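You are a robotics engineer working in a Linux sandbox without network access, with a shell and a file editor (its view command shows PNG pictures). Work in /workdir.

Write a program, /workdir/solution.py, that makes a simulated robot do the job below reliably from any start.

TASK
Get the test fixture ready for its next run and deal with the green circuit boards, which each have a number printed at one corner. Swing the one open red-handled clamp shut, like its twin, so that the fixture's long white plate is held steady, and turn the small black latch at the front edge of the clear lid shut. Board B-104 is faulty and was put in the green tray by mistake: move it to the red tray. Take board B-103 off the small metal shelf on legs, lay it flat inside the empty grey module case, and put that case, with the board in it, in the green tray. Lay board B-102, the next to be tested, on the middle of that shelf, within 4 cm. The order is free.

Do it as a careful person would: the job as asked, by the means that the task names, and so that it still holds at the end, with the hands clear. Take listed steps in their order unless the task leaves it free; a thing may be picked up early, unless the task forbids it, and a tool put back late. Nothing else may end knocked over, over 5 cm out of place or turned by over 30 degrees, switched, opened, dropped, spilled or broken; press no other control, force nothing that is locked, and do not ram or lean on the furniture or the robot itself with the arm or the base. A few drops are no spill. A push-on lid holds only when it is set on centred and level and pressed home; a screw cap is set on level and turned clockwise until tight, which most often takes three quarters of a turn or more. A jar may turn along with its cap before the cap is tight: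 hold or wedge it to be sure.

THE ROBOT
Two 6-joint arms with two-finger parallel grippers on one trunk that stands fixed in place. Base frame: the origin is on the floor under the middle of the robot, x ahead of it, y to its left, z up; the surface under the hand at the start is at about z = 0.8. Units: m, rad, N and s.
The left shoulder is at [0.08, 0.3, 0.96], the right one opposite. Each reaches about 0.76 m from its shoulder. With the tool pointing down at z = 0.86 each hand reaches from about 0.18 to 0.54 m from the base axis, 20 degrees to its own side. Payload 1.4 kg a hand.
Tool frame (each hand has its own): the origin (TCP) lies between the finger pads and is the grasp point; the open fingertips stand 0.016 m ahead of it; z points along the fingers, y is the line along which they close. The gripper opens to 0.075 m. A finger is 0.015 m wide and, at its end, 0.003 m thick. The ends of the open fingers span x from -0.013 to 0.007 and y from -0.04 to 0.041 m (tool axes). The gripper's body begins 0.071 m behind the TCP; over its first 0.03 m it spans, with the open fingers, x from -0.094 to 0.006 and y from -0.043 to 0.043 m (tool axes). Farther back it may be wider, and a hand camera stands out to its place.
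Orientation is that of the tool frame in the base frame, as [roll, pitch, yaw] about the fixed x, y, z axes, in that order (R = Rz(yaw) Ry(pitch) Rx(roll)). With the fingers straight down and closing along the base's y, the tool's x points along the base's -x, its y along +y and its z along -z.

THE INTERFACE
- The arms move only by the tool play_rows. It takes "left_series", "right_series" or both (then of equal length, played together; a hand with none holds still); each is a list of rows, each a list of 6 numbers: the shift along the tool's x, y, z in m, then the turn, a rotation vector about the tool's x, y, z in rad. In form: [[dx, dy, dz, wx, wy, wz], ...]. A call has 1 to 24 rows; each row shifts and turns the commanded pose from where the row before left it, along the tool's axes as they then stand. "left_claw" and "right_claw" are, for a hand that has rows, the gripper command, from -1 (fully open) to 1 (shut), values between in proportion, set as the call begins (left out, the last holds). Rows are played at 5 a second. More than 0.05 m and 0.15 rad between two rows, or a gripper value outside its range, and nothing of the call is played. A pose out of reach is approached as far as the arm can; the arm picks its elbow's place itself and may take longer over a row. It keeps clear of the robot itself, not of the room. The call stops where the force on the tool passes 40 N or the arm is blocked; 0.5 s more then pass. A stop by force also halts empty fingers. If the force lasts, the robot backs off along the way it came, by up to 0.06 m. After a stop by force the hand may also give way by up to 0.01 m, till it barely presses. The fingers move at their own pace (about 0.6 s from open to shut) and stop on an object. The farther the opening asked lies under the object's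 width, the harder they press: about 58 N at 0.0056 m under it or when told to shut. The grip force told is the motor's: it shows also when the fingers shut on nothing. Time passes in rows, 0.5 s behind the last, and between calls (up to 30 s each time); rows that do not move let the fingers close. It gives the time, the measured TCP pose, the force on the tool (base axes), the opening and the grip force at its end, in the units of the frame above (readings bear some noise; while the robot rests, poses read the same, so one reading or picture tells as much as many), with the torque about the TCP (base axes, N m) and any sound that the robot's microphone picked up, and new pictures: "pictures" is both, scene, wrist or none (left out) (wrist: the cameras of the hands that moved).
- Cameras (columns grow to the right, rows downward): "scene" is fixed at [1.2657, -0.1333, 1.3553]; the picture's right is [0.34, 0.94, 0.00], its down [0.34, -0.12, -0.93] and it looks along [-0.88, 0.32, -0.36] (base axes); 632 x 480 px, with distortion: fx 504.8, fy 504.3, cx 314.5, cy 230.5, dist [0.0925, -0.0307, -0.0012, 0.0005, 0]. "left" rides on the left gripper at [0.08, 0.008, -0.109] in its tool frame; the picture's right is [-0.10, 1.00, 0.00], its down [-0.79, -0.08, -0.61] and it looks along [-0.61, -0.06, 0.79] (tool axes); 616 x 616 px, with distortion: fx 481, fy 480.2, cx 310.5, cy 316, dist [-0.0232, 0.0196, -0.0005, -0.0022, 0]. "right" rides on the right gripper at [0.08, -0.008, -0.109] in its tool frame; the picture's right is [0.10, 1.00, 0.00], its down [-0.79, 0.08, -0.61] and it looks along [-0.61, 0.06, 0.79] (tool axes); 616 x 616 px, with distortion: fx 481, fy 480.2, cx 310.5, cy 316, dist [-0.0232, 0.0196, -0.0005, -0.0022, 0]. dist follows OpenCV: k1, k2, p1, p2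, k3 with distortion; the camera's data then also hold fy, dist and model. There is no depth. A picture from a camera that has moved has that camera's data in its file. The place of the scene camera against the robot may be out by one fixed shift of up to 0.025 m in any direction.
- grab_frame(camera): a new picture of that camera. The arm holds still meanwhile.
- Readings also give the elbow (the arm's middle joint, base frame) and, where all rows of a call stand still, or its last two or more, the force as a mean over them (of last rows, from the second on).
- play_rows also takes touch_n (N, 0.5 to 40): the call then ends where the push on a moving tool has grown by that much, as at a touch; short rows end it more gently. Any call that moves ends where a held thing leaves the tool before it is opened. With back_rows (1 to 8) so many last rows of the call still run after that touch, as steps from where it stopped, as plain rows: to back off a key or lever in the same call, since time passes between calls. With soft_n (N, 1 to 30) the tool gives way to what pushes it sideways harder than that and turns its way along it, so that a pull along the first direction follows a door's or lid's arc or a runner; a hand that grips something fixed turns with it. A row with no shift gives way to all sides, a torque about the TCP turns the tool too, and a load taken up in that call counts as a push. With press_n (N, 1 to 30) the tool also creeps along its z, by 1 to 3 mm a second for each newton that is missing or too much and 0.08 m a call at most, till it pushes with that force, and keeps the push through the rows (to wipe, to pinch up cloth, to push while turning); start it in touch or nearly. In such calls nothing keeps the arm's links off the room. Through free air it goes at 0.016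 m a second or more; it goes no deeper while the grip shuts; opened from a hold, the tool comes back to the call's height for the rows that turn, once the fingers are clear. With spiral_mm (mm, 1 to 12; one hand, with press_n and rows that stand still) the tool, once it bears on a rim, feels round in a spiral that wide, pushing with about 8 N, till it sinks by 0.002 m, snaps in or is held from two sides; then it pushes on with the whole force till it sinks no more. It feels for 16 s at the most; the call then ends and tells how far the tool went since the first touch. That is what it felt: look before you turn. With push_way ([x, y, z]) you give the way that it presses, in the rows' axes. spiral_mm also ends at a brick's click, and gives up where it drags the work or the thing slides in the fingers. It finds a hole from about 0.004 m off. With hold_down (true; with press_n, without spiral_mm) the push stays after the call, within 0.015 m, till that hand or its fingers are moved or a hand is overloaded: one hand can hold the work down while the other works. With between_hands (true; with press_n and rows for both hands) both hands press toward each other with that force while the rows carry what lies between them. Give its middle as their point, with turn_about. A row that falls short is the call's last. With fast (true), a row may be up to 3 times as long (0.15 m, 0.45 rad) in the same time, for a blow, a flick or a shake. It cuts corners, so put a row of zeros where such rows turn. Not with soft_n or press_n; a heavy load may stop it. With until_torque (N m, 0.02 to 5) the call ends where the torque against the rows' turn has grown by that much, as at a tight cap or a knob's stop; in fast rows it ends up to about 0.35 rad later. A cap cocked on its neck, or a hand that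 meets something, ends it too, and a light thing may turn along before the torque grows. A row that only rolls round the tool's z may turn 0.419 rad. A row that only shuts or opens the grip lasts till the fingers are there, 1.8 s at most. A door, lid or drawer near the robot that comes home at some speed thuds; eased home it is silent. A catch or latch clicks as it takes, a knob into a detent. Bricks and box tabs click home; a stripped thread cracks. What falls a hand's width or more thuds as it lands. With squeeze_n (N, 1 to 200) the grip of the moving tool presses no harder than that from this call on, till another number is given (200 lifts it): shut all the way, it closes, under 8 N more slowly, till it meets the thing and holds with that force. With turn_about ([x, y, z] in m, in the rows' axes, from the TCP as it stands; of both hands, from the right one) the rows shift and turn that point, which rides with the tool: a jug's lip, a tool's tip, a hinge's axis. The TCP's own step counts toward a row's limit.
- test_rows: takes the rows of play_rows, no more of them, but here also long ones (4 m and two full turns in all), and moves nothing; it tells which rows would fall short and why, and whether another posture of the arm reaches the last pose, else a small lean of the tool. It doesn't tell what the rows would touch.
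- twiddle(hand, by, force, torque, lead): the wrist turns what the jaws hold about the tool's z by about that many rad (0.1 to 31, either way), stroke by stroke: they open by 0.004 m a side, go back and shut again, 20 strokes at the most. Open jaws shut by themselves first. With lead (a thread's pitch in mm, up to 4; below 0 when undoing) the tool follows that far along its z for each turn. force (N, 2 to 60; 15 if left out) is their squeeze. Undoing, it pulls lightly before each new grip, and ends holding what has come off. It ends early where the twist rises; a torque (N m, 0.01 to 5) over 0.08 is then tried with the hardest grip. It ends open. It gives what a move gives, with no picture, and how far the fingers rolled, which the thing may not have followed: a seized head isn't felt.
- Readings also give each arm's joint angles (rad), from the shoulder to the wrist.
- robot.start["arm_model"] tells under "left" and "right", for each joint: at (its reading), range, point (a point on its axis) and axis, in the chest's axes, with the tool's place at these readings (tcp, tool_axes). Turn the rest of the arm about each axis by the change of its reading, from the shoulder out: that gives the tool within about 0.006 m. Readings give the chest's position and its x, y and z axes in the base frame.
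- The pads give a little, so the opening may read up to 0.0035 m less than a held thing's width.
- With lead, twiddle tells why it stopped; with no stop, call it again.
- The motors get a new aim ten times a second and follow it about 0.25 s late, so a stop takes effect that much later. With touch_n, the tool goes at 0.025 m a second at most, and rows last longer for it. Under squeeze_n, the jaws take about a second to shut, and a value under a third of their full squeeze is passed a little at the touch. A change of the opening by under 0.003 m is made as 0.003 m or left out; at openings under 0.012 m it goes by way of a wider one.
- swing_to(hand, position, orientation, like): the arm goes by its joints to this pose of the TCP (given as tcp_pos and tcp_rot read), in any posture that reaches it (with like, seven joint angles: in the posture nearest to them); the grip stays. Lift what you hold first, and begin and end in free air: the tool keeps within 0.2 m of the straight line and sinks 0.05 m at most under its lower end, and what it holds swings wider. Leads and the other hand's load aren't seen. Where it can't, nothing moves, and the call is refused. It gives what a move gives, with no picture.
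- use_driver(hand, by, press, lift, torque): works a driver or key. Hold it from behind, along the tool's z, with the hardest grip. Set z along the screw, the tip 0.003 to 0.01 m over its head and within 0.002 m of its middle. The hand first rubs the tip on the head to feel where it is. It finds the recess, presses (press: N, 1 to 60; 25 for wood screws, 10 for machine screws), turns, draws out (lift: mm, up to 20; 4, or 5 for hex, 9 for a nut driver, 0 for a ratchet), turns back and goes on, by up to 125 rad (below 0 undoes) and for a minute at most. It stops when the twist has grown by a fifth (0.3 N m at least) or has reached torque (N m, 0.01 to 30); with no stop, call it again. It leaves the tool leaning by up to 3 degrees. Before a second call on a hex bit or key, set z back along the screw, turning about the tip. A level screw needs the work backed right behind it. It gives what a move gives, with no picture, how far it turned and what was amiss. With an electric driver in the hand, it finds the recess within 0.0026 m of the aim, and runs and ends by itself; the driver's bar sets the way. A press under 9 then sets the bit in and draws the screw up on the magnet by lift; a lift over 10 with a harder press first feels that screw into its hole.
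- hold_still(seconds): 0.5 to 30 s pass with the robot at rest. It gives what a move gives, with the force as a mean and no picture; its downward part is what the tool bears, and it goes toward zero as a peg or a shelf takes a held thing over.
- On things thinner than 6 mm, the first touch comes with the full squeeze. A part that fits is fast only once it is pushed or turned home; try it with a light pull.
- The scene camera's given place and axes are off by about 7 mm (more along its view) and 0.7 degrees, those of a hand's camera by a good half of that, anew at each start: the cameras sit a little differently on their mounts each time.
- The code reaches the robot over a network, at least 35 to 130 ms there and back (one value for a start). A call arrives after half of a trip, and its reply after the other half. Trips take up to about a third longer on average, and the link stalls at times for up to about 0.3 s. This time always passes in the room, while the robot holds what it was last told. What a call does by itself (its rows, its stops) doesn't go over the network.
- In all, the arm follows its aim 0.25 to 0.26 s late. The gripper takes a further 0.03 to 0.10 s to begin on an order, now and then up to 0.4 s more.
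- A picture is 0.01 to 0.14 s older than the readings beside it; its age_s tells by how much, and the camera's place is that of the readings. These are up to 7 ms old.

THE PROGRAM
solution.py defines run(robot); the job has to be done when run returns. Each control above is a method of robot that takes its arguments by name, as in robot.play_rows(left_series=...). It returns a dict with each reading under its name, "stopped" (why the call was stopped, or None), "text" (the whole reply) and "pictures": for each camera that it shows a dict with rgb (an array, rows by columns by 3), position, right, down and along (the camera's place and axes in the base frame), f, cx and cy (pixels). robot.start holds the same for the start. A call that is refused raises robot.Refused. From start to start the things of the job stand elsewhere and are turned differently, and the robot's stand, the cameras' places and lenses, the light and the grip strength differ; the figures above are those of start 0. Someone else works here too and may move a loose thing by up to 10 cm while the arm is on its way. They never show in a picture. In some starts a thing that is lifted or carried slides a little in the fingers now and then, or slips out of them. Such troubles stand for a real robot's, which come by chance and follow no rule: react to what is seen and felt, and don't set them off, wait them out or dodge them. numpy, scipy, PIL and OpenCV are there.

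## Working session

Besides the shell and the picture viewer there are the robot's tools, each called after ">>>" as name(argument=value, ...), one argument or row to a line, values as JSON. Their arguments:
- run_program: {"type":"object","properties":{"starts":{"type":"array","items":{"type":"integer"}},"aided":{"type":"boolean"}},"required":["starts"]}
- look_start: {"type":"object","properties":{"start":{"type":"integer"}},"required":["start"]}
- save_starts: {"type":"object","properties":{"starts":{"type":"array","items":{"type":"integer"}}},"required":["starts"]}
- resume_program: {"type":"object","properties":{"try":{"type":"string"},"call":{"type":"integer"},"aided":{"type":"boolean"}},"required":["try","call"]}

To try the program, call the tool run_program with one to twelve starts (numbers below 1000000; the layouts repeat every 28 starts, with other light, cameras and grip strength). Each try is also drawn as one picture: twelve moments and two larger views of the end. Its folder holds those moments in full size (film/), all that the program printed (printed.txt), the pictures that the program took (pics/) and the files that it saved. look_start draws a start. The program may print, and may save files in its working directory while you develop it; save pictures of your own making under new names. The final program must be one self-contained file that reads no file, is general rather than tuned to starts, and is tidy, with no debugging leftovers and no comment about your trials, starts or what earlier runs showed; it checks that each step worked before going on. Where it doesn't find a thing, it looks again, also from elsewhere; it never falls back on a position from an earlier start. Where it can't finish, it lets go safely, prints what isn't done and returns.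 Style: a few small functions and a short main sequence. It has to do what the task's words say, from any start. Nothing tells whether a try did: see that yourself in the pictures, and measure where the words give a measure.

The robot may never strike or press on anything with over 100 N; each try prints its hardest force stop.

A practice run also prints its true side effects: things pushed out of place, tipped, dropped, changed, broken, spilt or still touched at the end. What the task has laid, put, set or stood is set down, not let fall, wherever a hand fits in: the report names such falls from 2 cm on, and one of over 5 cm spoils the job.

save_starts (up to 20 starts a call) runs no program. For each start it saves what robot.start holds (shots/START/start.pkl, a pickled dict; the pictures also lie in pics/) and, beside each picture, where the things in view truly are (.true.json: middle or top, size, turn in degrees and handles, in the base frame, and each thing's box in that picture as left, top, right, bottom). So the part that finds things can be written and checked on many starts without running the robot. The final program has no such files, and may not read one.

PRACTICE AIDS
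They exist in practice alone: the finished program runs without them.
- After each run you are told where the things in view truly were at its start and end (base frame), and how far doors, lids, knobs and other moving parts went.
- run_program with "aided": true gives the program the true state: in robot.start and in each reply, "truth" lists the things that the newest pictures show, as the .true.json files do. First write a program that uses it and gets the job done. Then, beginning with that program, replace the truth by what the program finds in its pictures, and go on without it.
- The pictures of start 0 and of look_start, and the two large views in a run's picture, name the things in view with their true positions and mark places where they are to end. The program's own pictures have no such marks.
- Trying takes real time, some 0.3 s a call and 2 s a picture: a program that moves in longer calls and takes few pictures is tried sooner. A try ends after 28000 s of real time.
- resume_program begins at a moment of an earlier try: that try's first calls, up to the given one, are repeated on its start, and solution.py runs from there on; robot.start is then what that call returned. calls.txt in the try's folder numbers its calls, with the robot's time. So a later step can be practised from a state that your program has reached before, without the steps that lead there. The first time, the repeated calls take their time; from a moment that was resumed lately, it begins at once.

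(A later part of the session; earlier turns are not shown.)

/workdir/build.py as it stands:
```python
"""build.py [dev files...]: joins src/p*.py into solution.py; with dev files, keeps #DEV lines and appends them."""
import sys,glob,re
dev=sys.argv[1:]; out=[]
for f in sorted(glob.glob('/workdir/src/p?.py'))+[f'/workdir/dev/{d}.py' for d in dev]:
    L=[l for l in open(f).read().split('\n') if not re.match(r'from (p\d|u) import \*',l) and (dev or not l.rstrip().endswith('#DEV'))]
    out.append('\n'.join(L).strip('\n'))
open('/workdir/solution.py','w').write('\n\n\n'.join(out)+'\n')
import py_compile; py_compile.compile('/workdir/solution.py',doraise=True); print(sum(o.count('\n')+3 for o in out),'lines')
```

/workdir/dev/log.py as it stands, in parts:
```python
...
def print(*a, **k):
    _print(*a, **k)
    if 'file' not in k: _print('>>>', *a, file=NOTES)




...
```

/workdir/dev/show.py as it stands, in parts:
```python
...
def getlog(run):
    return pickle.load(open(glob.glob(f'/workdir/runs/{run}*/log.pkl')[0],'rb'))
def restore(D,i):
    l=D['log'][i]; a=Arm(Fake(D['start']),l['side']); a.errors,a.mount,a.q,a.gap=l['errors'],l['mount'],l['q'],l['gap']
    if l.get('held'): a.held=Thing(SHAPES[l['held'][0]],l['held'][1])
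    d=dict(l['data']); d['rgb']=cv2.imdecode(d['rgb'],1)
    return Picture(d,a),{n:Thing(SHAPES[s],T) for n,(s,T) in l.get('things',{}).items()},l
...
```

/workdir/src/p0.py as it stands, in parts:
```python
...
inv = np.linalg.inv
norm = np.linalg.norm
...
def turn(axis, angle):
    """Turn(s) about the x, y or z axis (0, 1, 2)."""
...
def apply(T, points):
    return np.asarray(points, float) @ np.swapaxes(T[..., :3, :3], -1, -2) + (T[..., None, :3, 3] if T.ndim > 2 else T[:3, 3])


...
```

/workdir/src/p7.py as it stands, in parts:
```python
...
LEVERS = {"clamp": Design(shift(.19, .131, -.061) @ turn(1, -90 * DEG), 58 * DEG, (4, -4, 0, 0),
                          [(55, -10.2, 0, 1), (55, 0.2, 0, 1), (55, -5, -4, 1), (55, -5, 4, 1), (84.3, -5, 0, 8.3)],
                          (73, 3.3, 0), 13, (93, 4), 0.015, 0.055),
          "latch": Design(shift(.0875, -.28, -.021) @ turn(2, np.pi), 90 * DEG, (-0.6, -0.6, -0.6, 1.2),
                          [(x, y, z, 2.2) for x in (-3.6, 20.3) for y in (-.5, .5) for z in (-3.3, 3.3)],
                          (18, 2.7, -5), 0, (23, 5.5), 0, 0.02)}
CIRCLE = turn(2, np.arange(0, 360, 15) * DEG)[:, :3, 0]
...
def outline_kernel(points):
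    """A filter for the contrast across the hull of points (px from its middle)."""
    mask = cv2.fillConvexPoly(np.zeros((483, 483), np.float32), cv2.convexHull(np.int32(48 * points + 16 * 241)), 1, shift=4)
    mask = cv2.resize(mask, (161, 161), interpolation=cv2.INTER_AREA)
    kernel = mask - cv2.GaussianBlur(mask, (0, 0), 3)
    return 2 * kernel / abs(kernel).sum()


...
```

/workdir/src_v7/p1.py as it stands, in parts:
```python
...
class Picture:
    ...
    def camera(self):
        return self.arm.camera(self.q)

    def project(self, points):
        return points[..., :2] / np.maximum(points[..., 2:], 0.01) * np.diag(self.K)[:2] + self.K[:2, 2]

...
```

```bash
cd /workdir; ls runs | tail -8; ls runs/$(ls runs | tail -1); cat /tmp/lv.sh; grep -h "lever " runs/03[0-9]*/*/notes.txt 2>/dev/null | head -5
```

```text
038_start241
038_start242
039_start253
039_start260
039_start262
039_start271
039_start277
039_start278
calls.txt
film
film.png
log.pkl
notes.txt
pics
printed.txt
solution.py
lv(){ grep -E "lever|stroke|lean|push option|settle|>>>" /workdir/runs/$1/notes.txt | sed 's/  */ /g; s/\[ /[/g' | awk -v stop="${2:-lever latch}" '/push option/{f=1} $0~stop{exit} f' | awk '/stroke|lean|settle/{split($0,a,/[][]/); printf "%s%s[%s]%s ", (p?"":"[" a[2] "]"), substr($2,1,2), a[4], ($2!="settle"&&$NF==1?"CLICK":""); p=1; next} {if(p)print ""; p=0; print substr($0,1,125)}' | grep -v "option.* 3[0-9]\.[0-9]* \[" | sed -E 's/(-?[0-9]+)\.[0-9]?([] ])/\1\2/g'; }
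```

```bash
cd /workdir; grep -h " lever " runs/03[0-9]*/notes.txt runs/02[5-9]*/notes.txt | head -3; for n in clamp latch; do echo $n; grep -h " lever $n" runs/03[0-9]*/notes.txt runs/02[5-9]*/notes.txt | awk '{print $4}' | sort -n | awk '{a[NR]=$1} END{print NR; for(i=1;i<=12;i++) printf "%s ",a[i]; print "... med", a[int(NR/2)]}'; done
```

```text
[2] lever clamp 0.653 14 [ 3.2  1.8 -0.4] #0 TRUE 14.8 err [28.9 -1.  -6.9]
[4] lever clamp 0.584 12 [-0.3  1.  -0.8] #1 TRUE 14.8 err [28.7 -0.  -7.7]
[2] lever clamp 0.652 14 [3.1 1.8 0.1] #0 TRUE 14.8 err [28.9 -1.  -6.4]
clamp
170
0.000146 0.001 0.001 0.00174 0.00531 0.00577 0.138 0.227 0.276 0.315 0.355 0.386 ... med 0.611
latch
78
0.385 0.457 0.457 0.484 0.485 0.487 0.487 0.491 0.494 0.509 0.509 0.51 ... med 0.554
```

```bash
cd /workdir; grep " lever clamp" runs/03[0-9]*/notes.txt runs/02[5-9]*/notes.txt | awk '$4<0.5' | sed 's/  */ /g' | cut -c1-170; grep -n "" runs/039_start262/notes.txt | grep -E "lever clamp" | cut -c1-170
```

```text
runs/033_start132/notes.txt:[10] lever clamp 0.478 58 [-0. -1.6 0.3] #3 TRUE 58.0 err [19.6 -7.2 -3.8]
runs/033_start132/notes.txt:[205] lever clamp 0.493 0 [-4.6 -0.6 0.9] #18 TRUE 1.9 err [22.9 0.5 -2.5]
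runs/034_start132/notes.txt:[144] lever clamp 0.498 0 [ 0.8 -0.7 1. ] #12 TRUE 1.8 err [28.6 -6.8 -0.1]
runs/034_start132/notes.txt:[199] lever clamp 0.479 -2 [-2.2 -1.6 -1.9] #17 TRUE 1.8 err [21.7 -2.5 -3.6]
runs/035_start171/notes.txt:[214] lever clamp 0.476 0 [ 1.4 -3.9 -1. ] #66 TRUE -0.0 err [-4.3 5.6 -0.1]
runs/035_start171/notes.txt:[238] lever clamp 0.47 2 [ 1.4 -1.1 -0.5] #68 TRUE -0.0 err [-3.4 0.6 -0.2]
runs/035_start171/notes.txt:[313] lever clamp 0.423 -2 [ 0.2 -4. -0.2] #74 TRUE -0.0 err [-4.3 6.7 0.9]
runs/037_start215/notes.txt:[206] lever clamp 0.458 58 [-0.2 -4.3 0.9] #72 TRUE 58.0 err [-6.5 -6.7 -1.2]
runs/038_start234/notes.txt:[149] lever clamp 0.355 58 [-2.6 -5. 0.8] #63 TRUE 58.0 err [-1.6 -3.2 -2.4]
runs/038_start242/notes.txt:[168] lever clamp 0.475 58 [ 1.4 -5.4 2.6] #58 TRUE 58.0 err [-4.7 1.6 0.3]
runs/039_start253/notes.txt:[243] lever clamp 0.315 58 [-0. -3.3 -0.4] #76 TRUE 58.0 err [-1.5 -8.5 -0.7]
runs/039_start262/notes.txt:[170] lever clamp 0.276 58 [ 4.3 -7.8 4.2] #58 TRUE 58.0 err [ 3.1 -6. 2. ]
runs/039_start271/notes.txt:[173] lever clamp 0.488 58 [-1.9 -5.1 2.6] #59 TRUE 58.0 err [-3.9 -7.9 -0.6]
runs/039_start278/notes.txt:[205] lever clamp 0.394 58 [-1.3 -4.8 0.7] #69 TRUE 58.0 err [ 0.1 -8.8 -2.9]
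runs/025_start132/notes.txt:[10] lever clamp 0.386 58 [-1.2 -2.8 -4.4] #3 TRUE 58.0 err [22.1 -4.2 -6.3]
runs/025_start132/notes.txt:[34] lever clamp 0.00174 12 [-0.2 0.3 -0. ] #4 TRUE 9.3 err [21.9 -3.9 -6.3]
runs/025_start132/notes.txt:[105] lever clamp 0.000146 12 [-0.4 -0.3 -0.3] #17 TRUE 1.8 err [26.9 -1.2 -6.7]
runs/026_start143/notes.txt:[214] lever clamp 0.138 2 [ -5.7 5. -29.2] #68 TRUE 1.8 err [-11.2 14.7 -31.4]
runs/026_start143/notes.txt:[242] lever clamp 0.227 -4 [ 2.7 -4.4 -16.7] #73 TRUE 0.0 err [ 4.1 0.9 -21.4]
runs/027_start132/notes.txt:[10] lever clamp 0.412 58 [-0.5 -3.9 -2.1] #3 TRUE 58.0 err [21.1 -8.6 -8. ]
runs/027_start132/notes.txt:[64] lever clamp 0.001 0 [-0.4 -0.1 0.1] #8 TRUE 14.8 err [29.5 -0.9 -5.6]
runs/027_start132/notes.txt:[70] lever clamp 0.00531 4 [-0.1 -1.2 -0.8] #11 TRUE 14.8 err [23.4 -7.7 -0.8]
runs/027_start132/notes.txt:[98] lever clamp 0.001 4 [0. 0. 0.] #16 TRUE 9.4 err [26.5 -5.6 -7.6]
runs/027_start132/notes.txt:[104] lever clamp 0.00577 58 [-0.3 -0.6 1.1] #19 TRUE 9.4 err [22.2 -8.3 1. ]
110:[167] lever clamp 0.658 58 [-2.   0.1 -3.4] #57 TRUE 58.0 err [-1.2  1.8 -2.2]
112:[170] lever clamp 0.276 58 [ 4.3 -7.8  4.2] #58 TRUE 58.0 err [ 3.1 -6.   2. ]
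141:[190] lever clamp 0.706 2 [ 0.5  1.8 -2.5] #61 TRUE 1.8 err [ 1.2  3.8 -1.3]
143:[192] lever clamp 0.579 2 [ 2.5 -0.7  2. ] #62 TRUE 1.8 err [3.7 3.1 0.8]
160:[212] lever clamp 0.59 -2 [1.  1.6 2.5] #63 TRUE -0.0 err [4.7 4.7 3.2]
```

```bash
cd /workdir; cat dev/lev.py; ./py dev/lev.py 039_start262 57 58; cp v/a.png v/b.png; ./py dev/lev.py 039_start253 75 76
```

```text
"""lev.py run idx... : lever pictures with the fitted outline"""
from show import *
from p7 import *
ims=[];lab=[]
for a in sys.argv[1:]:
    if not a.isdigit(): D=getlog(a); continue
    pic,_,l=restore(D,int(a)); im=pic.rgb[...,::-1].astype(np.uint8).copy(); n,F,ang,F0=l['lever']
    S=np.divide(LEVERS[n].spheres,1000); c=apply(inv(pic.camera())@F@turn(2,ang),S[:,:3]); rim=pic.project(c+CIRCLE[:,None]*S[:,3:])
    cv2.polylines(im,[cv2.convexHull(np.int32(16*rim.reshape(-1,2)))],True,(0,255,0),1,cv2.LINE_AA,4); ims.append(im[:330,100:520]); lab.append(a)
mont(ims,min(4,len(ims)),labels=lab)
```

View /workdir/v/b.png

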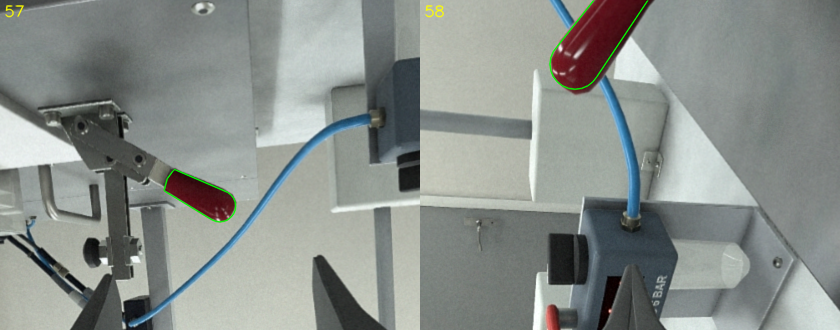

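View /workdir/v/a.png

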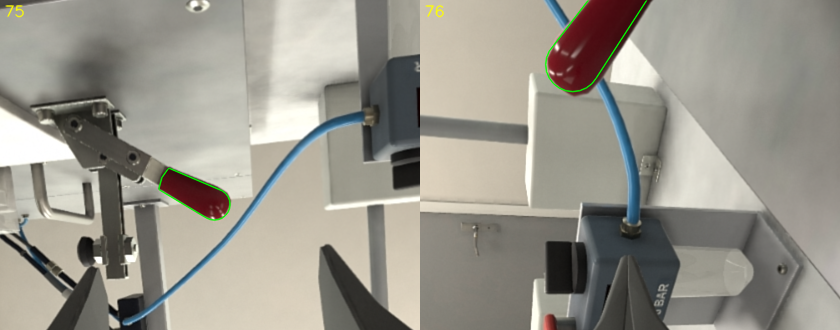

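```bash
cd /workdir; for r in 039_start253 039_start262 039_start278 038_start234 039_start271; do echo $r; grep " lever clamp" runs/$r/notes.txt | sed 's/  */ /g'; done; grep -n "def lever_truth" -A22 dev/log.py
```

```text
039_start253
[240] lever clamp 0.655 58 [ 2.4 -2.4 -1.6] #75 TRUE 58.0 err [-1.4 -5.2 -0.3]
[243] lever clamp 0.315 58 [-0. -3.3 -0.4] #76 TRUE 58.0 err [-1.5 -8.5 -0.7]
[267] lever clamp 0.574 0 [-7.8 5.2 4.2] #77 TRUE -0.0 err [-9.3 -3.3 3.6]
039_start262
[167] lever clamp 0.658 58 [-2. 0.1 -3.4] #57 TRUE 58.0 err [-1.2 1.8 -2.2]
[170] lever clamp 0.276 58 [ 4.3 -7.8 4.2] #58 TRUE 58.0 err [ 3.1 -6. 2. ]
[190] lever clamp 0.706 2 [ 0.5 1.8 -2.5] #61 TRUE 1.8 err [ 1.2 3.8 -1.3]
[192] lever clamp 0.579 2 [ 2.5 -0.7 2. ] #62 TRUE 1.8 err [3.7 3.1 0.8]
[212] lever clamp 0.59 -2 [1. 1.6 2.5] #63 TRUE -0.0 err [4.7 4.7 3.2]
039_start278
[202] lever clamp 0.674 58 [ 0.6 0.3 -4.2] #68 TRUE 58.0 err [ 1.4 -4. -3.6]
[205] lever clamp 0.394 58 [-1.3 -4.8 0.7] #69 TRUE 58.0 err [ 0.1 -8.8 -2.9]
[228] lever clamp 0.639 0 [-5.8 4.6 3.9] #70 TRUE -0.0 err [-5.8 -4.1 1. ]
038_start234
[146] lever clamp 0.606 58 [ 0.4 -0.7 -4.3] #62 TRUE 58.0 err [ 1. 1.8 -3.2]
[149] lever clamp 0.355 58 [-2.6 -5. 0.8] #63 TRUE 58.0 err [-1.6 -3.2 -2.4]
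[176] lever clamp 0.644 0 [-2.9 4.6 2.5] #64 TRUE -0.0 err [-4.5 1.4 0.2]
039_start271
[170] lever clamp 0.675 58 [ 2.8 -2.2 -4.1] #58 TRUE 58.0 err [-2. -2.8 -3.2]
[173] lever clamp 0.488 58 [-1.9 -5.1 2.6] #59 TRUE 58.0 err [-3.9 -7.9 -0.6]
[197] lever clamp 0.631 0 [-4.3 6.5 3.9] #60 TRUE -0.0 err [-8.3 -1.4 3.3]
98:def lever_truth(lever, pic, angle, offset):
99-    t = lever_true(lever.name); F = pose(pic.camera()[:3, :3] @ offset) @ lever.frame
100-    LOG[-1].update(lever=(lever.name, F, angle, lever.frame))
101-    return f"#{len(LOG) - 1} " + ('' if t is None else f"TRUE {t['now']} err {(F[:3, 3] - t['pivot'] - (0, 0, .049 * (lever.name == 'latch'))) * 1000}")
102-
103-
104-TRACE = []
105-
106-
107-def trace(arm, path, aims, stopped):
108-    TRACE.append(dict(n=LAST.get('n'), side=arm.side, path=path, aims=aims, q=arm.q, motors=arm.angles(LAST['reply'][arm.side + '_joint angles']), stopped=stopped, held=bool(arm.held), r=norm(arm.tool()[:2, 3] - arm.base[:2]), text=sounds()))
109-
110-
111-def sounds():
112-    r = LAST['reply']
113-    return [l for l in r['text'].split('\n') if not l.startswith(('left_', 'right_', 'time', 'chest'))]
```

```bash
cd /workdir; cat > dev/t101.py <<'EOF'
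from show import *
from p7 import *
def scan(pic,F,angle,depths,twists=(-0.12,-0.06,0,0.06,0.12)):
    d=LEVERS['clamp']
    key = np.clip(pic.rgb / pic.white @ d.key[:3] + d.key[3], 0, 1).astype(np.float32)
    spheres=np.divide(d.spheres,1000)
    centres = apply(inv(pic.camera()) @ F @ turn(2, angle), spheres[:, :3]); middle=centres.mean(0)
    window = cv2.getRectSubPix(key, (301, 301), tuple(pic.project(middle)))
    aside = np.moveaxis(np.mgrid[-70:71, -70:71][::-1], 0, -1) / np.diag(pic.K)[:2] * middle[2]
    out=[]
    for depth in depths:
        away = middle / norm(middle) * depth
        rim = pic.project(centres + away + CIRCLE[:, None] * spheres[:, 3:]).reshape(-1, 2) - pic.project(middle)
        r=[(s.max(),t,aside.reshape(-1,2)[s.argmax()]*1000) for t in twists for s in [cv2.matchTemplate(window, outline_kernel(rim @ turn(2, t)[:2, :2]), cv2.TM_CCORR)]]
        b=max(r,key=lambda f:f[0]); out.append(f"{depth*1000:.0f}:{b[0]:.2f}/{b[1]}({b[2][0]:.0f},{b[2][1]:.0f})")
    print(' mid',middle*1000,pic.project(middle)); print(' ',' '.join(out))
for r,idx in (('039_start262',(57,58)),('039_start253',(75,76)),('039_start278',(68,69)),('038_start234',(62,63)),('039_start271',(58,59))):
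    D=getlog(r)
    for i in idx:
        pic,_,l=restore(D,i); n,F,ang,F0=l['lever']; print(r,i)
        scan(pic,F0,ang,np.arange(-25,16,5)/1000)
EOF
./py dev/t101.py
```

```text
039_start262 57
 mid [-15.73 -65.75 255.46] [280.88 192.4 ]
  -25:0.45/0(-3,-5) -20:0.50/0(-2,-5) -15:0.55/0(-1,-4) -10:0.61/0(-1,-4) -5:0.65/0(-1,-4) 0:0.66/0(-1,-4) 5:0.63/0(-1,-4) 10:0.59/0(0,-3) 15:0.55/0(1,-3)
039_start262 58
 mid [  0.64 -89.57 152.56] [312.53  34.06]
  -25:0.38/0.06(-2,-13) -20:0.41/0.06(-3,-12) -15:0.41/0(-2,-11) -10:0.40/0(-3,-11) -5:0.36/0(-3,-10) 0:0.33/0(-4,-10) 5:0.29/0(-5,-10) 10:0.28/0.06(-6,-9) 15:0.28/0(-4,-6)
039_start253 75
 mid [-16.81 -68.29 252.2 ] [278.44 185.96]
  -25:0.42/-0.06(-5,-4) -20:0.45/0(-2,-1) -15:0.51/0(-4,-2) -10:0.58/0(-3,-2) -5:0.63/0(-3,-2) 0:0.65/0(-2,-1) 5:0.65/0(-2,-1) 10:0.62/0(-2,-1) 15:0.58/0(-1,-1)
039_start253 76
 mid [ -3.41 -89.9  140.22] [298.82   8.12]
  -25:0.33/0(-3,3) -20:0.37/0(-1,-1) -15:0.37/0(0,-2) -10:0.35/0(1,-4) -5:0.34/0(1,-4) 0:0.31/0(1,-4) 5:0.30/-0.06(1,-3) 10:0.28/0(-1,-3) 15:0.27/0(-1,-2)
039_start278 68
 mid [-16.97 -66.38 253.  ] [278.23 190.  ]
  -25:0.45/-0.06(-2,-7) -20:0.51/0(-2,-5) -15:0.56/0(-1,-5) -10:0.62/0(0,-4) -5:0.67/0(0,-4) 0:0.68/0(0,-4) 5:0.66/0(1,-4) 10:0.62/0(1,-4) 15:0.58/0(2,-3)
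039_start278 69
 mid [ -3.26 -91.69 148.96] [299.98  20.43]
  -25:0.38/0(-4,1) -20:0.39/0(-2,-1) -15:0.43/0(2,-7) -10:0.45/0(1,-6) -5:0.43/0(0,-5) 0:0.39/0(-0,-5) 5:0.34/0(-1,-4) 10:0.32/0(-2,-4) 15:0.29/0.06(-3,-3)
038_start234 62
 mid [-14.15 -61.29 253.6 ] [283.65 199.95]
  -25:0.39/0(0,-4) -20:0.42/0(-1,-4) -15:0.47/0(-2,-5) -10:0.53/0(-2,-5) -5:0.58/0(-1,-4) 0:0.61/0(-1,-4) 5:0.61/0(-1,-4) 10:0.60/0(-1,-4) 15:0.58/0(0,-4)
038_start234 63
 mid [ -8.27 -91.3  147.1 ] [283.46  17.97]
  -25:0.38/0(-3,0) -20:0.39/0(0,-4) -15:0.42/0(2,-6) -10:0.42/0(1,-6) -5:0.38/0(1,-6) 0:0.35/-0.06(1,-5) 5:0.30/-0.06(0,-4) 10:0.27/0(-1,-2) 15:0.28/0(-1,-1)
039_start271 58
 mid [-20.3  -66.88 253.21] [271.95 189.16]
  -25:0.43/0(-2,-4) -20:0.48/0(-4,-5) -15:0.53/0(-3,-4) -10:0.61/0(-3,-4) -5:0.65/0(-3,-4) 0:0.67/0(-2,-4) 5:0.67/0(-2,-4) 10:0.64/0(-2,-4) 15:0.59/0(-1,-3)
039_start271 59
 mid [  6.24 -91.05 155.81] [329.75  35.39]
  -25:0.44/0(-2,-4) -20:0.47/0(-2,-5) -15:0.51/0(0,-7) -10:0.54/0(-1,-6) -5:0.52/0(-1,-6) 0:0.45/0(-2,-5) 5:0.36/0(-2,-5) 10:0.34/0(-2,-3) 15:0.34/0(-3,-2)
```

```bash
cd /workdir; rm -rf src_v8; cp -r src src_v8; python3 build.py; grep -nE "dbg|note\(|trace\(|report\(|DEV|LAST|truth|open\(|pickle" solution.py; md5sum solution.py
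```

```text
1311 lines
9bf72cc906ded90c1f510955c7606ac5  solution.py
```

>>> run_program(
  starts=[300,301,302,303,304,305],
)

```text
start 300: the program ran to its end; ended at 822 s after 452 calls; force stops 0; side effects: none; picture: runs/040_start300/film.png
truly, at the start (base frame, m): console-side clamp lever middle [0.78, 0.091, 0.932], turned to 58.0 degrees (shut 0.0, open 58.0); lid latch middle [0.677, -0.366, 0.936], turned to 90.0 degrees (shut 0.0, open 90.0); circuit board middle [0.4, -0.33, 0.813], turned 90.0 degrees; red tray top [0.34, 0.106, 0.803], turned -112.0 degrees; circuit board middle [0.566, -0.064, 0.97], turned 128.0 degrees; grey module case middle [0.425, -0.153, 0.807], turned -62.0 degrees; green tray top [0.4, -0.33, 0.803], turned 90.0 degrees; circuit board middle [0.277, -0.139, 0.809], turned -101.0 degrees; pick-off shelf top [0.59, -0.074, 0.961], turned 90.0 degrees; pass tray middle [0.4, -0.33, 0.811], turned 90.0 degrees; emergency stop button middle [0.51, 0.335, 0.886], slid to 0.0 (shut 0.0, open 0.008); flash button middle [0.502, 0.248, 0.835], slid to -0.0 (shut 0.0, open 0.004); programming plug middle [0.5, 0.195, 0.847], turned 90.0 degrees; reset button middle [0.505, 0.425, 0.867], slid to -0.0 (shut 0.0, open 0.004); start button middle [0.505, 0.465, 0.867], slid to -0.0 (shut 0.0, open 0.004); reject tray middle [0.34, 0.106, 0.811], turned -112.0 degrees
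truly, at the end (base frame, m): console-side clamp lever middle [0.78, 0.045, 0.955], turned to 1.8 degrees (shut 0.0, open 58.0); lid latch middle [0.677, -0.365, 0.936], turned to -0.0 degrees (shut 0.0, open 90.0); circuit board middle [0.339, 0.107, 0.813], turned -172.0 degrees; red tray top [0.34, 0.106, 0.803], turned -112.0 degrees; circuit board middle [0.402, -0.328, 0.815], turned 0.0 degrees; grey module case middle [0.408, -0.329, 0.811], turned -90.0 degrees; green tray top [0.4, -0.33, 0.803], turned 90.0 degrees; circuit board middle [0.586, -0.086, 0.97], turned -150.0 degrees; pick-off shelf top [0.59, -0.074, 0.961], turned 90.0 degrees; module cover middle [0.32, 0.5, 0.818], turned 90.0 degrees; electronics module middle [0.312, 0.5, 0.81], turned 90.0 degrees; pass tray middle [0.4, -0.33, 0.811], turned 90.0 degrees; module cover middle [0.32, 0.65, 0.818], turned 90.0 degrees; reset button middle [0.505, 0.425, 0.867], slid to -0.0 (shut 0.0, open 0.004); electronics module middle [0.312, 0.65, 0.81], turned 90.0 degrees; start button middle [0.505, 0.465, 0.867], slid to -0.0 (shut 0.0, open 0.004)
truly, parts that move: console-side clamp lever turns from 0 (shut) to 58 (open) degrees: 58 at the start, 1.8 to 58 on the way, 1.8 at the end; lid latch turns from 0 (shut) to 90 (open) degrees: 90 at the start, -0 to 90 on the way, -0 at the end; emergency stop button slides from 0 (shut) to 8 (open) mm: 0 at the start, 0 to 0 on the way, 0 at the end; flash button slides from 0 (shut) to 4 (open) mm: -0 at the start, -0 to -0 on the way, -0 at the end; reset button slides from 0 (shut) to 4 (open) mm: -0 at the start, -0 to -0 on the way, -0 at the end; start button slides from 0 (shut) to 4 (open) mm: -0 at the start, -0 to -0 on the way, -0 at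 the end; console-side clamp arm turns from 0 (shut) to 90 (open) degrees: 88 at the start, 0.2 to 88 on the way, 0.2 at the end; air regulator knob turns from 0 (shut) to 270 (open) degrees: 225 at the start, 225 to 225 on the way, 225 at the end
Not done: the clamp shut.

start 301: the program ran to its end; ended at 523 s after 304 calls; force stops 0; side effects: none; picture: runs/040_start301/film.png
truly, at the start (base frame, m): console-side clamp lever middle [0.78, 0.391, 0.932], turned to 58.0 degrees (shut 0.0, open 58.0); lid latch middle [0.677, -0.066, 0.936], turned to 90.0 degrees (shut 0.0, open 90.0); circuit board middle [0.4, -0.03, 0.813], turned 90.0 degrees; red tray top [0.339, 0.382, 0.803], turned -164.0 degrees; circuit board middle [0.581, 0.204, 0.97], turned -34.0 degrees; grey module case middle [0.427, 0.14, 0.807], turned -48.0 degrees; green tray top [0.4, -0.03, 0.803], turned 90.0 degrees; circuit board middle [0.248, 0.171, 0.809], turned 52.0 degrees; pick-off shelf top [0.59, 0.226, 0.961], turned 90.0 degrees; reject tray middle [0.339, 0.382, 0.811], turned -164.0 degrees; grey case cover middle [0.55, -0.285, 0.806], turned 94.0 degrees; electronics module middle [0.562, 0.385, 0.81], turned 93.0 degrees; module cover middle [0.57, 0.385, 0.818], turned 93.0 degrees; programming plug middle [0.5, 0.495, 0.847], turned 90.0 degrees; programming lead middle [0.622, 0.423, 0.813]; flash button middle [0.502, 0.548, 0.835], slid to -0.0 (shut 0.0, open 0.004)
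truly, at the end (base frame, m): console-side clamp lever middle [0.78, 0.343, 0.955], turned to -0.0 degrees (shut 0.0, open 58.0); lid latch middle [0.677, -0.065, 0.936], turned to -0.0 degrees (shut 0.0, open 90.0); circuit board middle [0.398, -0.032, 0.815], turned -165.0 degrees; grey module case middle [0.404, -0.03, 0.811], turned -75.0 degrees; green tray top [0.4, -0.03, 0.803], turned 90.0 degrees; circuit board middle [0.588, 0.215, 0.97], turned 75.0 degrees; pick-off shelf top [0.59, 0.226, 0.961], turned 90.0 degrees; reject tray middle [0.339, 0.382, 0.811], turned -164.0 degrees; programming plug middle [0.5, 0.495, 0.847], turned 90.0 degrees; flash button middle [0.502, 0.548, 0.835], slid to -0.0 (shut 0.0, open 0.004); emergency stop button middle [0.51, 0.635, 0.886], slid to 0.0 (shut 0.0, open 0.008); module cover middle [0.57, 0.385, 0.818], turned 93.0 degrees; electronics module middle [0.562, 0.385, 0.81], turned 93.0 degrees; grey case cover middle [0.55, -0.285, 0.806], turned 94.0 degrees; board tray middle [0.57, -0.545, 0.811], turned 90.0 degrees
truly, parts that move: console-side clamp lever turns from 0 (shut) to 58 (open) degrees: 58 at the start, -0 to 58 on the way, -0 at the end; lid latch turns from 0 (shut) to 90 (open) degrees: 90 at the start, -0 to 90 on the way, -0 at the end; flash button slides from 0 (shut) to 4 (open) mm: -0 at the start, -0 to -0 on the way, -0 at the end; emergency stop button slides from 0 (shut) to 8 (open) mm: 0 at the start, 0 to 0 on the way, 0 at the end; console-side clamp arm turns from 0 (shut) to 90 (open) degrees: 88 at the start, 0 to 88 on the way, 0 at the end; sprung pressure fingers slides from 0 (shut) to 3 (open) mm: 1.4 at the start, 1.4 to 1.4 on the way, 1.4 at the end; acrylic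 fixture lid turns from 0 (shut) to 72 (open) degrees: -0 at the start, -0 to -0 on the way, -0 at the end; reset button slides from 0 (shut) to 4 (open) mm: -0 at the start, -0 to -0 on the way, -0 at the end
All done.

start 302: the program ran to its end; ended at 494 s after 280 calls; force stops 0; side effects: none; picture: runs/040_start302/film.png
truly, at the start (base frame, m): console-side clamp lever middle [0.78, 0.391, 0.932], turned to 58.0 degrees (shut 0.0, open 58.0); lid latch middle [0.677, -0.066, 0.936], turned to 90.0 degrees (shut 0.0, open 90.0); circuit board middle [0.4, -0.03, 0.813], turned 90.0 degrees; red tray top [0.314, 0.413, 0.803], turned 48.0 degrees; circuit board middle [0.571, 0.223, 0.97], turned -171.0 degrees; grey module case middle [0.438, 0.167, 0.807], turned -46.0 degrees; green tray top [0.4, -0.03, 0.803], turned 90.0 degrees; circuit board middle [0.29, 0.15, 0.809], turned -3.0 degrees; pick-off shelf top [0.59, 0.226, 0.961], turned 90.0 degrees; reject tray middle [0.314, 0.413, 0.811], turned 48.0 degrees; grey case cover middle [0.55, -0.285, 0.806], turned 94.0 degrees; electronics module middle [0.562, 0.385, 0.81], turned 93.0 degrees; module cover middle [0.57, 0.385, 0.818], turned 93.0 degrees; programming plug middle [0.5, 0.495, 0.847], turned 90.0 degrees; programming lead middle [0.622, 0.423, 0.813]; flash button middle [0.502, 0.548, 0.835], slid to -0.0 (shut 0.0, open 0.004)
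truly, at the end (base frame, m): console-side clamp lever middle [0.78, 0.343, 0.955], turned to -0.0 degrees (shut 0.0, open 58.0); lid latch middle [0.677, -0.065, 0.936], turned to -0.0 degrees (shut 0.0, open 90.0); circuit board middle [0.311, 0.416, 0.813], turned 138.0 degrees; red tray top [0.314, 0.413, 0.803], turned 48.0 degrees; circuit board middle [0.393, -0.031, 0.815], turned -180.0 degrees; grey module case middle [0.403, -0.03, 0.811], turned -90.0 degrees; green tray top [0.4, -0.03, 0.803], turned 90.0 degrees; circuit board middle [0.59, 0.214, 0.97], turned 75.0 degrees; pick-off shelf top [0.59, 0.226, 0.961], turned 90.0 degrees; reject tray middle [0.314, 0.413, 0.811], turned 48.0 degrees; programming plug middle [0.5, 0.495, 0.847], turned 90.0 degrees; flash button middle [0.502, 0.548, 0.835], slid to -0.0 (shut 0.0, open 0.004); emergency stop button middle [0.51, 0.635, 0.886], slid to 0.0 (shut 0.0, open 0.008); module cover middle [0.57, 0.385, 0.818], turned 93.0 degrees; electronics module middle [0.562, 0.385, 0.81], turned 93.0 degrees; grey case cover middle [0.55, -0.285, 0.806], turned 94.0 degrees
truly, parts that move: console-side clamp lever turns from 0 (shut) to 58 (open) degrees: 58 at the start, -0 to 58 on the way, -0 at the end; lid latch turns from 0 (shut) to 90 (open) degrees: 90 at the start, -0 to 90 on the way, -0 at the end; flash button slides from 0 (shut) to 4 (open) mm: -0 at the start, -0 to -0 on the way, -0 at the end; emergency stop button slides from 0 (shut) to 8 (open) mm: 0 at the start, 0 to 0 on the way, 0 at the end; sprung pressure fingers slides from 0 (shut) to 3 (open) mm: 1.4 at the start, 1.4 to 1.4 on the way, 1.4 at the end; acrylic fixture lid turns from 0 (shut) to 72 (open) degrees: -0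 at the start, -0 to -0 on the way, -0 at the end; console-side clamp arm turns from 0 (shut) to 90 (open) degrees: 88 at the start, 0 to 88 on the way, 0 at the end; air regulator knob turns from 0 (shut) to 270 (open) degrees: 225 at the start, 225 to 225 on the way, 225 at the end
B-102: it is no longer where it was
All done.

start 303: the program ran to its end; ended at 478 s after 267 calls; force stops 0; side effects: none; picture: runs/040_start303/film.png
truly, at the start (base frame, m): console-side clamp lever middle [0.78, 0.091, 0.932], turned to 58.0 degrees (shut 0.0, open 58.0); lid latch middle [0.677, -0.366, 0.936], turned to 90.0 degrees (shut 0.0, open 90.0); circuit board middle [0.4, -0.33, 0.813], turned 90.0 degrees; circuit board middle [0.584, -0.092, 0.97], turned 38.0 degrees; grey module case middle [0.408, -0.144, 0.807], turned -98.0 degrees; green tray top [0.4, -0.33, 0.803], turned 90.0 degrees; circuit board middle [0.267, -0.164, 0.809], turned -72.0 degrees; pick-off shelf top [0.59, -0.074, 0.961], turned 90.0 degrees; pass tray middle [0.4, -0.33, 0.811], turned 90.0 degrees; emergency stop button middle [0.51, 0.335, 0.886], slid to 0.0 (shut 0.0, open 0.008); flash button middle [0.502, 0.248, 0.835], slid to -0.0 (shut 0.0, open 0.004); programming plug middle [0.5, 0.195, 0.847], turned 90.0 degrees; reset button middle [0.505, 0.425, 0.867], slid to -0.0 (shut 0.0, open 0.004); start button middle [0.505, 0.465, 0.867], slid to -0.0 (shut 0.0, open 0.004); module cover middle [0.32, 0.5, 0.818], turned 90.0 degrees; electronics module middle [0.312, 0.5, 0.81], turned 90.0 degrees
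truly, at the end (base frame, m): console-side clamp lever middle [0.78, 0.043, 0.955], turned to -0.0 degrees (shut 0.0, open 58.0); lid latch middle [0.677, -0.365, 0.936], turned to 0.0 degrees (shut 0.0, open 90.0); circuit board middle [0.397, -0.33, 0.815], turned -30.0 degrees; grey module case middle [0.404, -0.333, 0.811], turned -120.0 degrees; green tray top [0.4, -0.33, 0.803], turned 90.0 degrees; circuit board middle [0.587, -0.087, 0.97], turned -150.0 degrees; pick-off shelf top [0.59, -0.074, 0.961], turned 90.0 degrees; module cover middle [0.32, 0.5, 0.818], turned 90.0 degrees; electronics module middle [0.312, 0.5, 0.81], turned 90.0 degrees; pass tray middle [0.4, -0.33, 0.811], turned 90.0 degrees; reset button middle [0.505, 0.425, 0.867], slid to -0.0 (shut 0.0, open 0.004); module cover middle [0.32, 0.65, 0.818], turned 90.0 degrees; emergency stop button middle [0.51, 0.335, 0.886], slid to 0.0 (shut 0.0, open 0.008); start button middle [0.505, 0.465, 0.867], slid to -0.0 (shut 0.0, open 0.004); electronics module middle [0.312, 0.65, 0.81], turned 90.0 degrees; flash button middle [0.502, 0.248, 0.835], slid to -0.0 (shut 0.0, open 0.004)
truly, parts that move: console-side clamp lever turns from 0 (shut) to 58 (open) degrees: 58 at the start, -0 to 58 on the way, -0 at the end; lid latch turns from 0 (shut) to 90 (open) degrees: 90 at the start, -0 to 90 on the way, 0 at the end; emergency stop button slides from 0 (shut) to 8 (open) mm: 0 at the start, 0 to 0 on the way, 0 at the end; flash button slides from 0 (shut) to 4 (open) mm: -0 at the start, -0 to -0 on the way, -0 at the end; reset button slides from 0 (shut) to 4 (open) mm: -0 at the start, -0 to -0 on the way, -0 at the end; start button slides from 0 (shut) to 4 (open) mm: -0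 at the start, -0 to -0 on the way, -0 at the end; press ram slides from 0 (shut) to 60 (open) mm: -0 at the start, -0 to -0 on the way, -0 at the end; console-side clamp arm turns from 0 (shut) to 90 (open) degrees: 88 at the start, 0 to 88 on the way, 0 at the end
All done.

start 304: the program ran to its end; ended at 527 s after 299 calls; force stops 0; side effects: none; picture: runs/040_start304/film.png
truly, at the start (base frame, m): console-side clamp lever middle [0.78, 0.191, 0.932], turned to 58.0 degrees (shut 0.0, open 58.0); lid latch middle [0.677, -0.266, 0.936], turned to 90.0 degrees (shut 0.0, open 90.0); circuit board middle [0.4, -0.23, 0.813], turned 90.0 degrees; circuit board middle [0.61, 0.04, 0.97], turned -180.0 degrees; grey module case middle [0.442, -0.061, 0.807], turned -161.0 degrees; green tray top [0.4, -0.23, 0.803], turned 90.0 degrees; circuit board middle [0.286, -0.059, 0.809], turned 145.0 degrees; pick-off shelf top [0.59, 0.026, 0.961], turned 90.0 degrees; pass tray middle [0.4, -0.23, 0.811], turned 90.0 degrees; programming plug middle [0.5, 0.295, 0.847], turned 90.0 degrees; flash button middle [0.502, 0.348, 0.835], slid to -0.0 (shut 0.0, open 0.004); emergency stop button middle [0.51, 0.435, 0.886], slid to 0.0 (shut 0.0, open 0.008); reject tray middle [0.364, 0.123, 0.811], turned -79.0 degrees; electronics module middle [0.562, 0.185, 0.81], turned 93.0 degrees; module cover middle [0.57, 0.185, 0.818], turned 93.0 degrees; reset button middle [0.505, 0.525, 0.867], slid to -0.0 (shut 0.0, open 0.004)
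truly, at the end (base frame, m): console-side clamp lever middle [0.78, 0.143, 0.955], turned to -0.0 degrees (shut 0.0, open 58.0); lid latch middle [0.677, -0.265, 0.936], turned to -0.0 degrees (shut 0.0, open 90.0); circuit board middle [0.392, -0.222, 0.815], turned 149.0 degrees; grey module case middle [0.4, -0.229, 0.811], turned -121.0 degrees; green tray top [0.4, -0.23, 0.803], turned 90.0 degrees; circuit board middle [0.587, 0.013, 0.97], turned -121.0 degrees; pick-off shelf top [0.59, 0.026, 0.961], turned 90.0 degrees; module cover middle [0.32, 0.6, 0.818], turned 90.0 degrees; electronics module middle [0.312, 0.6, 0.81], turned 90.0 degrees; emergency stop button middle [0.51, 0.435, 0.886], slid to 0.0 (shut 0.0, open 0.008); pass tray middle [0.4, -0.23, 0.811], turned 90.0 degrees; reset button middle [0.505, 0.525, 0.867], slid to -0.0 (shut 0.0, open 0.004); flash button middle [0.502, 0.348, 0.835], slid to -0.0 (shut 0.0, open 0.004); programming plug middle [0.5, 0.295, 0.847], turned 90.0 degrees; start button middle [0.505, 0.565, 0.867], slid to -0.0 (shut 0.0, open 0.004); reject tray middle [0.364, 0.123, 0.811], turned -79.0 degrees
truly, parts that move: console-side clamp lever turns from 0 (shut) to 58 (open) degrees: 58 at the start, -0 to 58 on the way, -0 at the end; lid latch turns from 0 (shut) to 90 (open) degrees: 90 at the start, -0 to 90 on the way, -0 at the end; flash button slides from 0 (shut) to 4 (open) mm: -0 at the start, -0 to -0 on the way, -0 at the end; emergency stop button slides from 0 (shut) to 8 (open) mm: 0 at the start, 0 to 0 on the way, 0 at the end; reset button slides from 0 (shut) to 4 (open) mm: -0 at the start, -0 to -0 on the way, -0 at the end; tester mode dial turns from 0 (shut) to 60 (open) degrees: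 0 at the start, 0 to 0 on the way, 0 at the end; start button slides from 0 (shut) to 4 (open) mm: -0 at the start, -0 to -0 on the way, -0 at the end; console-side clamp arm turns from 0 (shut) to 90 (open) degrees: 88 at the start, 0 to 88 on the way, 0 at the end
All done.

start 305: the program ran to its end; ended at 510 s after 291 calls; force stops 0; side effects: none; picture: runs/040_start305/film.png
truly, at the start (base frame, m): console-side clamp lever middle [0.78, 0.191, 0.932], turned to 58.0 degrees (shut 0.0, open 58.0); lid latch middle [0.677, -0.266, 0.936], turned to 90.0 degrees (shut 0.0, open 90.0); circuit board middle [0.4, -0.23, 0.813], turned 90.0 degrees; circuit board middle [0.61, 0.033, 0.97], turned -79.0 degrees; grey module case middle [0.399, -0.035, 0.807], turned 4.0 degrees; green tray top [0.4, -0.23, 0.803], turned 90.0 degrees; circuit board middle [0.255, -0.041, 0.809], turned 131.0 degrees; pick-off shelf top [0.59, 0.026, 0.961], turned 90.0 degrees; pass tray middle [0.4, -0.23, 0.811], turned 90.0 degrees; programming plug middle [0.5, 0.295, 0.847], turned 90.0 degrees; flash button middle [0.502, 0.348, 0.835], slid to -0.0 (shut 0.0, open 0.004); reject tray middle [0.342, 0.192, 0.811], turned -84.0 degrees; emergency stop button middle [0.51, 0.435, 0.886], slid to 0.0 (shut 0.0, open 0.008); electronics module middle [0.562, 0.185, 0.81], turned 93.0 degrees; module cover middle [0.57, 0.185, 0.818], turned 93.0 degrees; reset button middle [0.505, 0.525, 0.867], slid to -0.0 (shut 0.0, open 0.004)
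truly, at the end (base frame, m): console-side clamp lever middle [0.78, 0.143, 0.955], turned to -0.0 degrees (shut 0.0, open 58.0); lid latch middle [0.677, -0.265, 0.936], turned to -0.0 degrees (shut 0.0, open 90.0); circuit board middle [0.395, -0.235, 0.815], turned -150.0 degrees; grey module case middle [0.403, -0.229, 0.811], turned -60.0 degrees; green tray top [0.4, -0.23, 0.803], turned 90.0 degrees; circuit board middle [0.588, 0.014, 0.97], turned 120.0 degrees; pick-off shelf top [0.59, 0.026, 0.961], turned 90.0 degrees; module cover middle [0.32, 0.6, 0.818], turned 90.0 degrees; electronics module middle [0.312, 0.6, 0.81], turned 90.0 degrees; emergency stop button middle [0.51, 0.435, 0.886], slid to 0.0 (shut 0.0, open 0.008); reject tray middle [0.342, 0.192, 0.811], turned -84.0 degrees; pass tray middle [0.4, -0.23, 0.811], turned 90.0 degrees; reset button middle [0.505, 0.525, 0.867], slid to -0.0 (shut 0.0, open 0.004); flash button middle [0.502, 0.348, 0.835], slid to -0.0 (shut 0.0, open 0.004); programming plug middle [0.5, 0.295, 0.847], turned 90.0 degrees; start button middle [0.505, 0.565, 0.867], slid to -0.0 (shut 0.0, open 0.004)
truly, parts that move: console-side clamp lever turns from 0 (shut) to 58 (open) degrees: 58 at the start, -0 to 58 on the way, -0 at the end; lid latch turns from 0 (shut) to 90 (open) degrees: 90 at the start, -0 to 90 on the way, -0 at the end; flash button slides from 0 (shut) to 4 (open) mm: -0 at the start, -0 to -0 on the way, -0 at the end; emergency stop button slides from 0 (shut) to 8 (open) mm: 0 at the start, 0 to 0 on the way, 0 at the end; reset button slides from 0 (shut) to 4 (open) mm: -0 at the start, -0 to -0 on the way, -0 at the end; start button slides from 0 (shut) to 4 (open) mm: -0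 at the start, -0 to -0 on the way, -0 at the end; console-side clamp arm turns from 0 (shut) to 90 (open) degrees: 88 at the start, 0 to 88 on the way, 0 at the end; sprung pressure fingers slides from 0 (shut) to 3 (open) mm: 1.4 at the start, 1.4 to 1.4 on the way, 1.4 at the end
All done.
```

View /workdir/runs/040_start300/film.png

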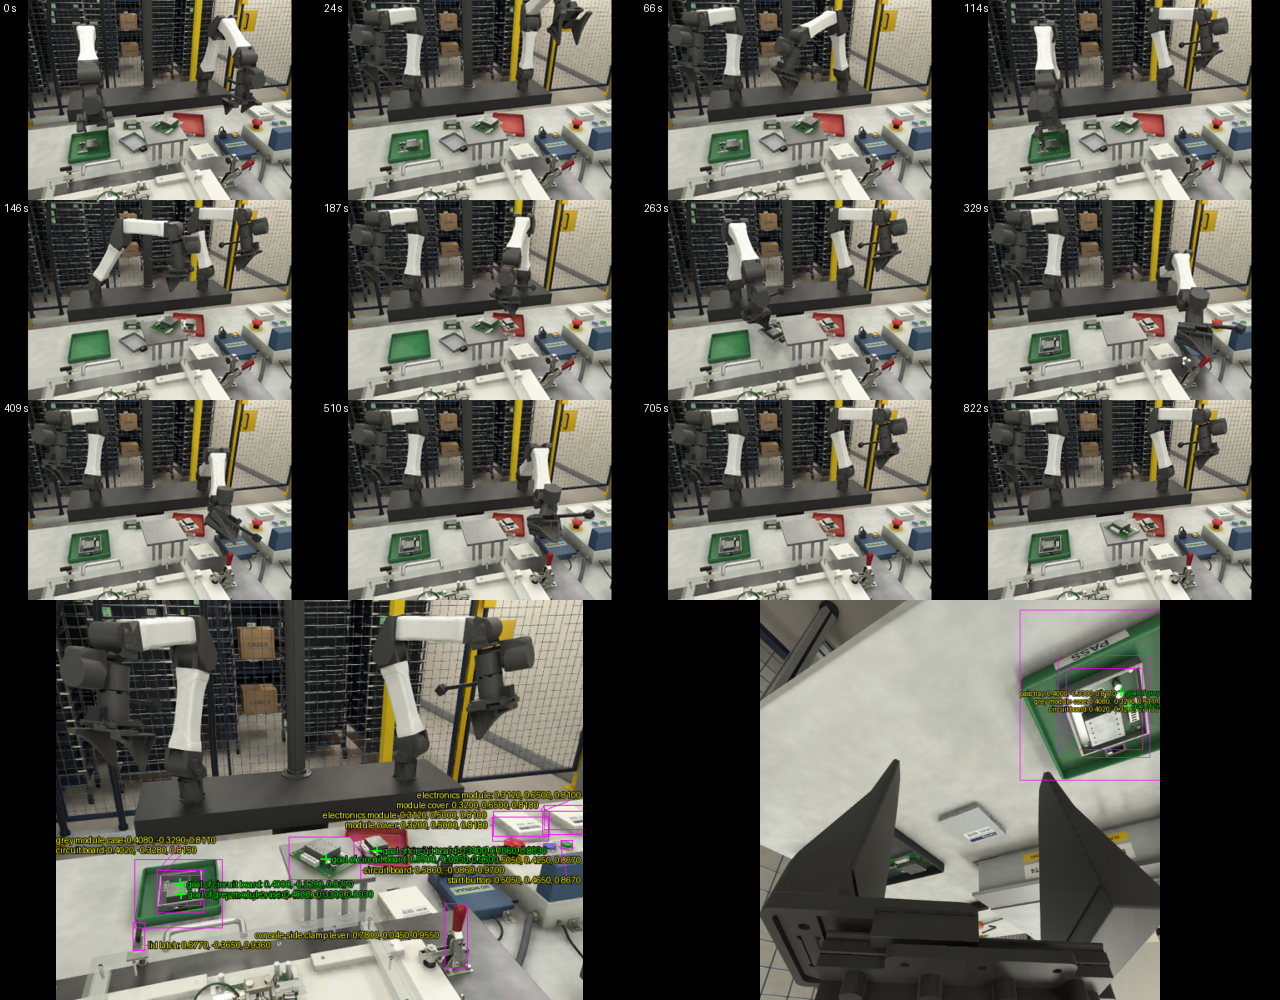

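```bash
cd /workdir; cp solution.py solution_ok040.py.bak; cat runs/040_start300/printed.txt; sed -n '1,3p;165,200p' runs/040_start300/calls.txt | cut -c1-200; python3 build.py log
```

```text
Not done: the clamp shut.
1 3.0 s play_rows
2 5.6 s play_rows
3 5.6 s grab_frame
165 273.5 s play_rows
166 274.6 s play_rows
167 275.8 s play_rows
168 277.0 s play_rows
169 278.7 s play_rows
170 280.9 s play_rows
171 280.9 s grab_frame
172 285.6 s play_rows
173 285.7 s grab_frame
174 290.4 s play_rows
175 293.8 s play_rows
176 297.0 s play_rows
177 297.0 s grab_frame
178 299.5 s play_rows
179 299.6 s grab_frame
180 303.7 s play_rows
181 303.7 s grab_frame
182 305.8 s play_rows
183 311.0 s play_rows
184 312.4 s play_rows
185 312.4 s grab_frame
186 314.8 s play_rows
187 319.0 s play_rows
188 320.1 s play_rows
189 321.3 s play_rows
190 322.4 s play_rows
191 324.0 s play_rows
192 325.6 s play_rows
193 327.1 s play_rows
194 328.9 s play_rows
195 330.4 s play_rows
196 332.0 s play_rows
197 333.6 s play_rows
198 334.9 s play_rows
199 336.1 s play_rows
200 337.4 s play_rows
1447 lines
```

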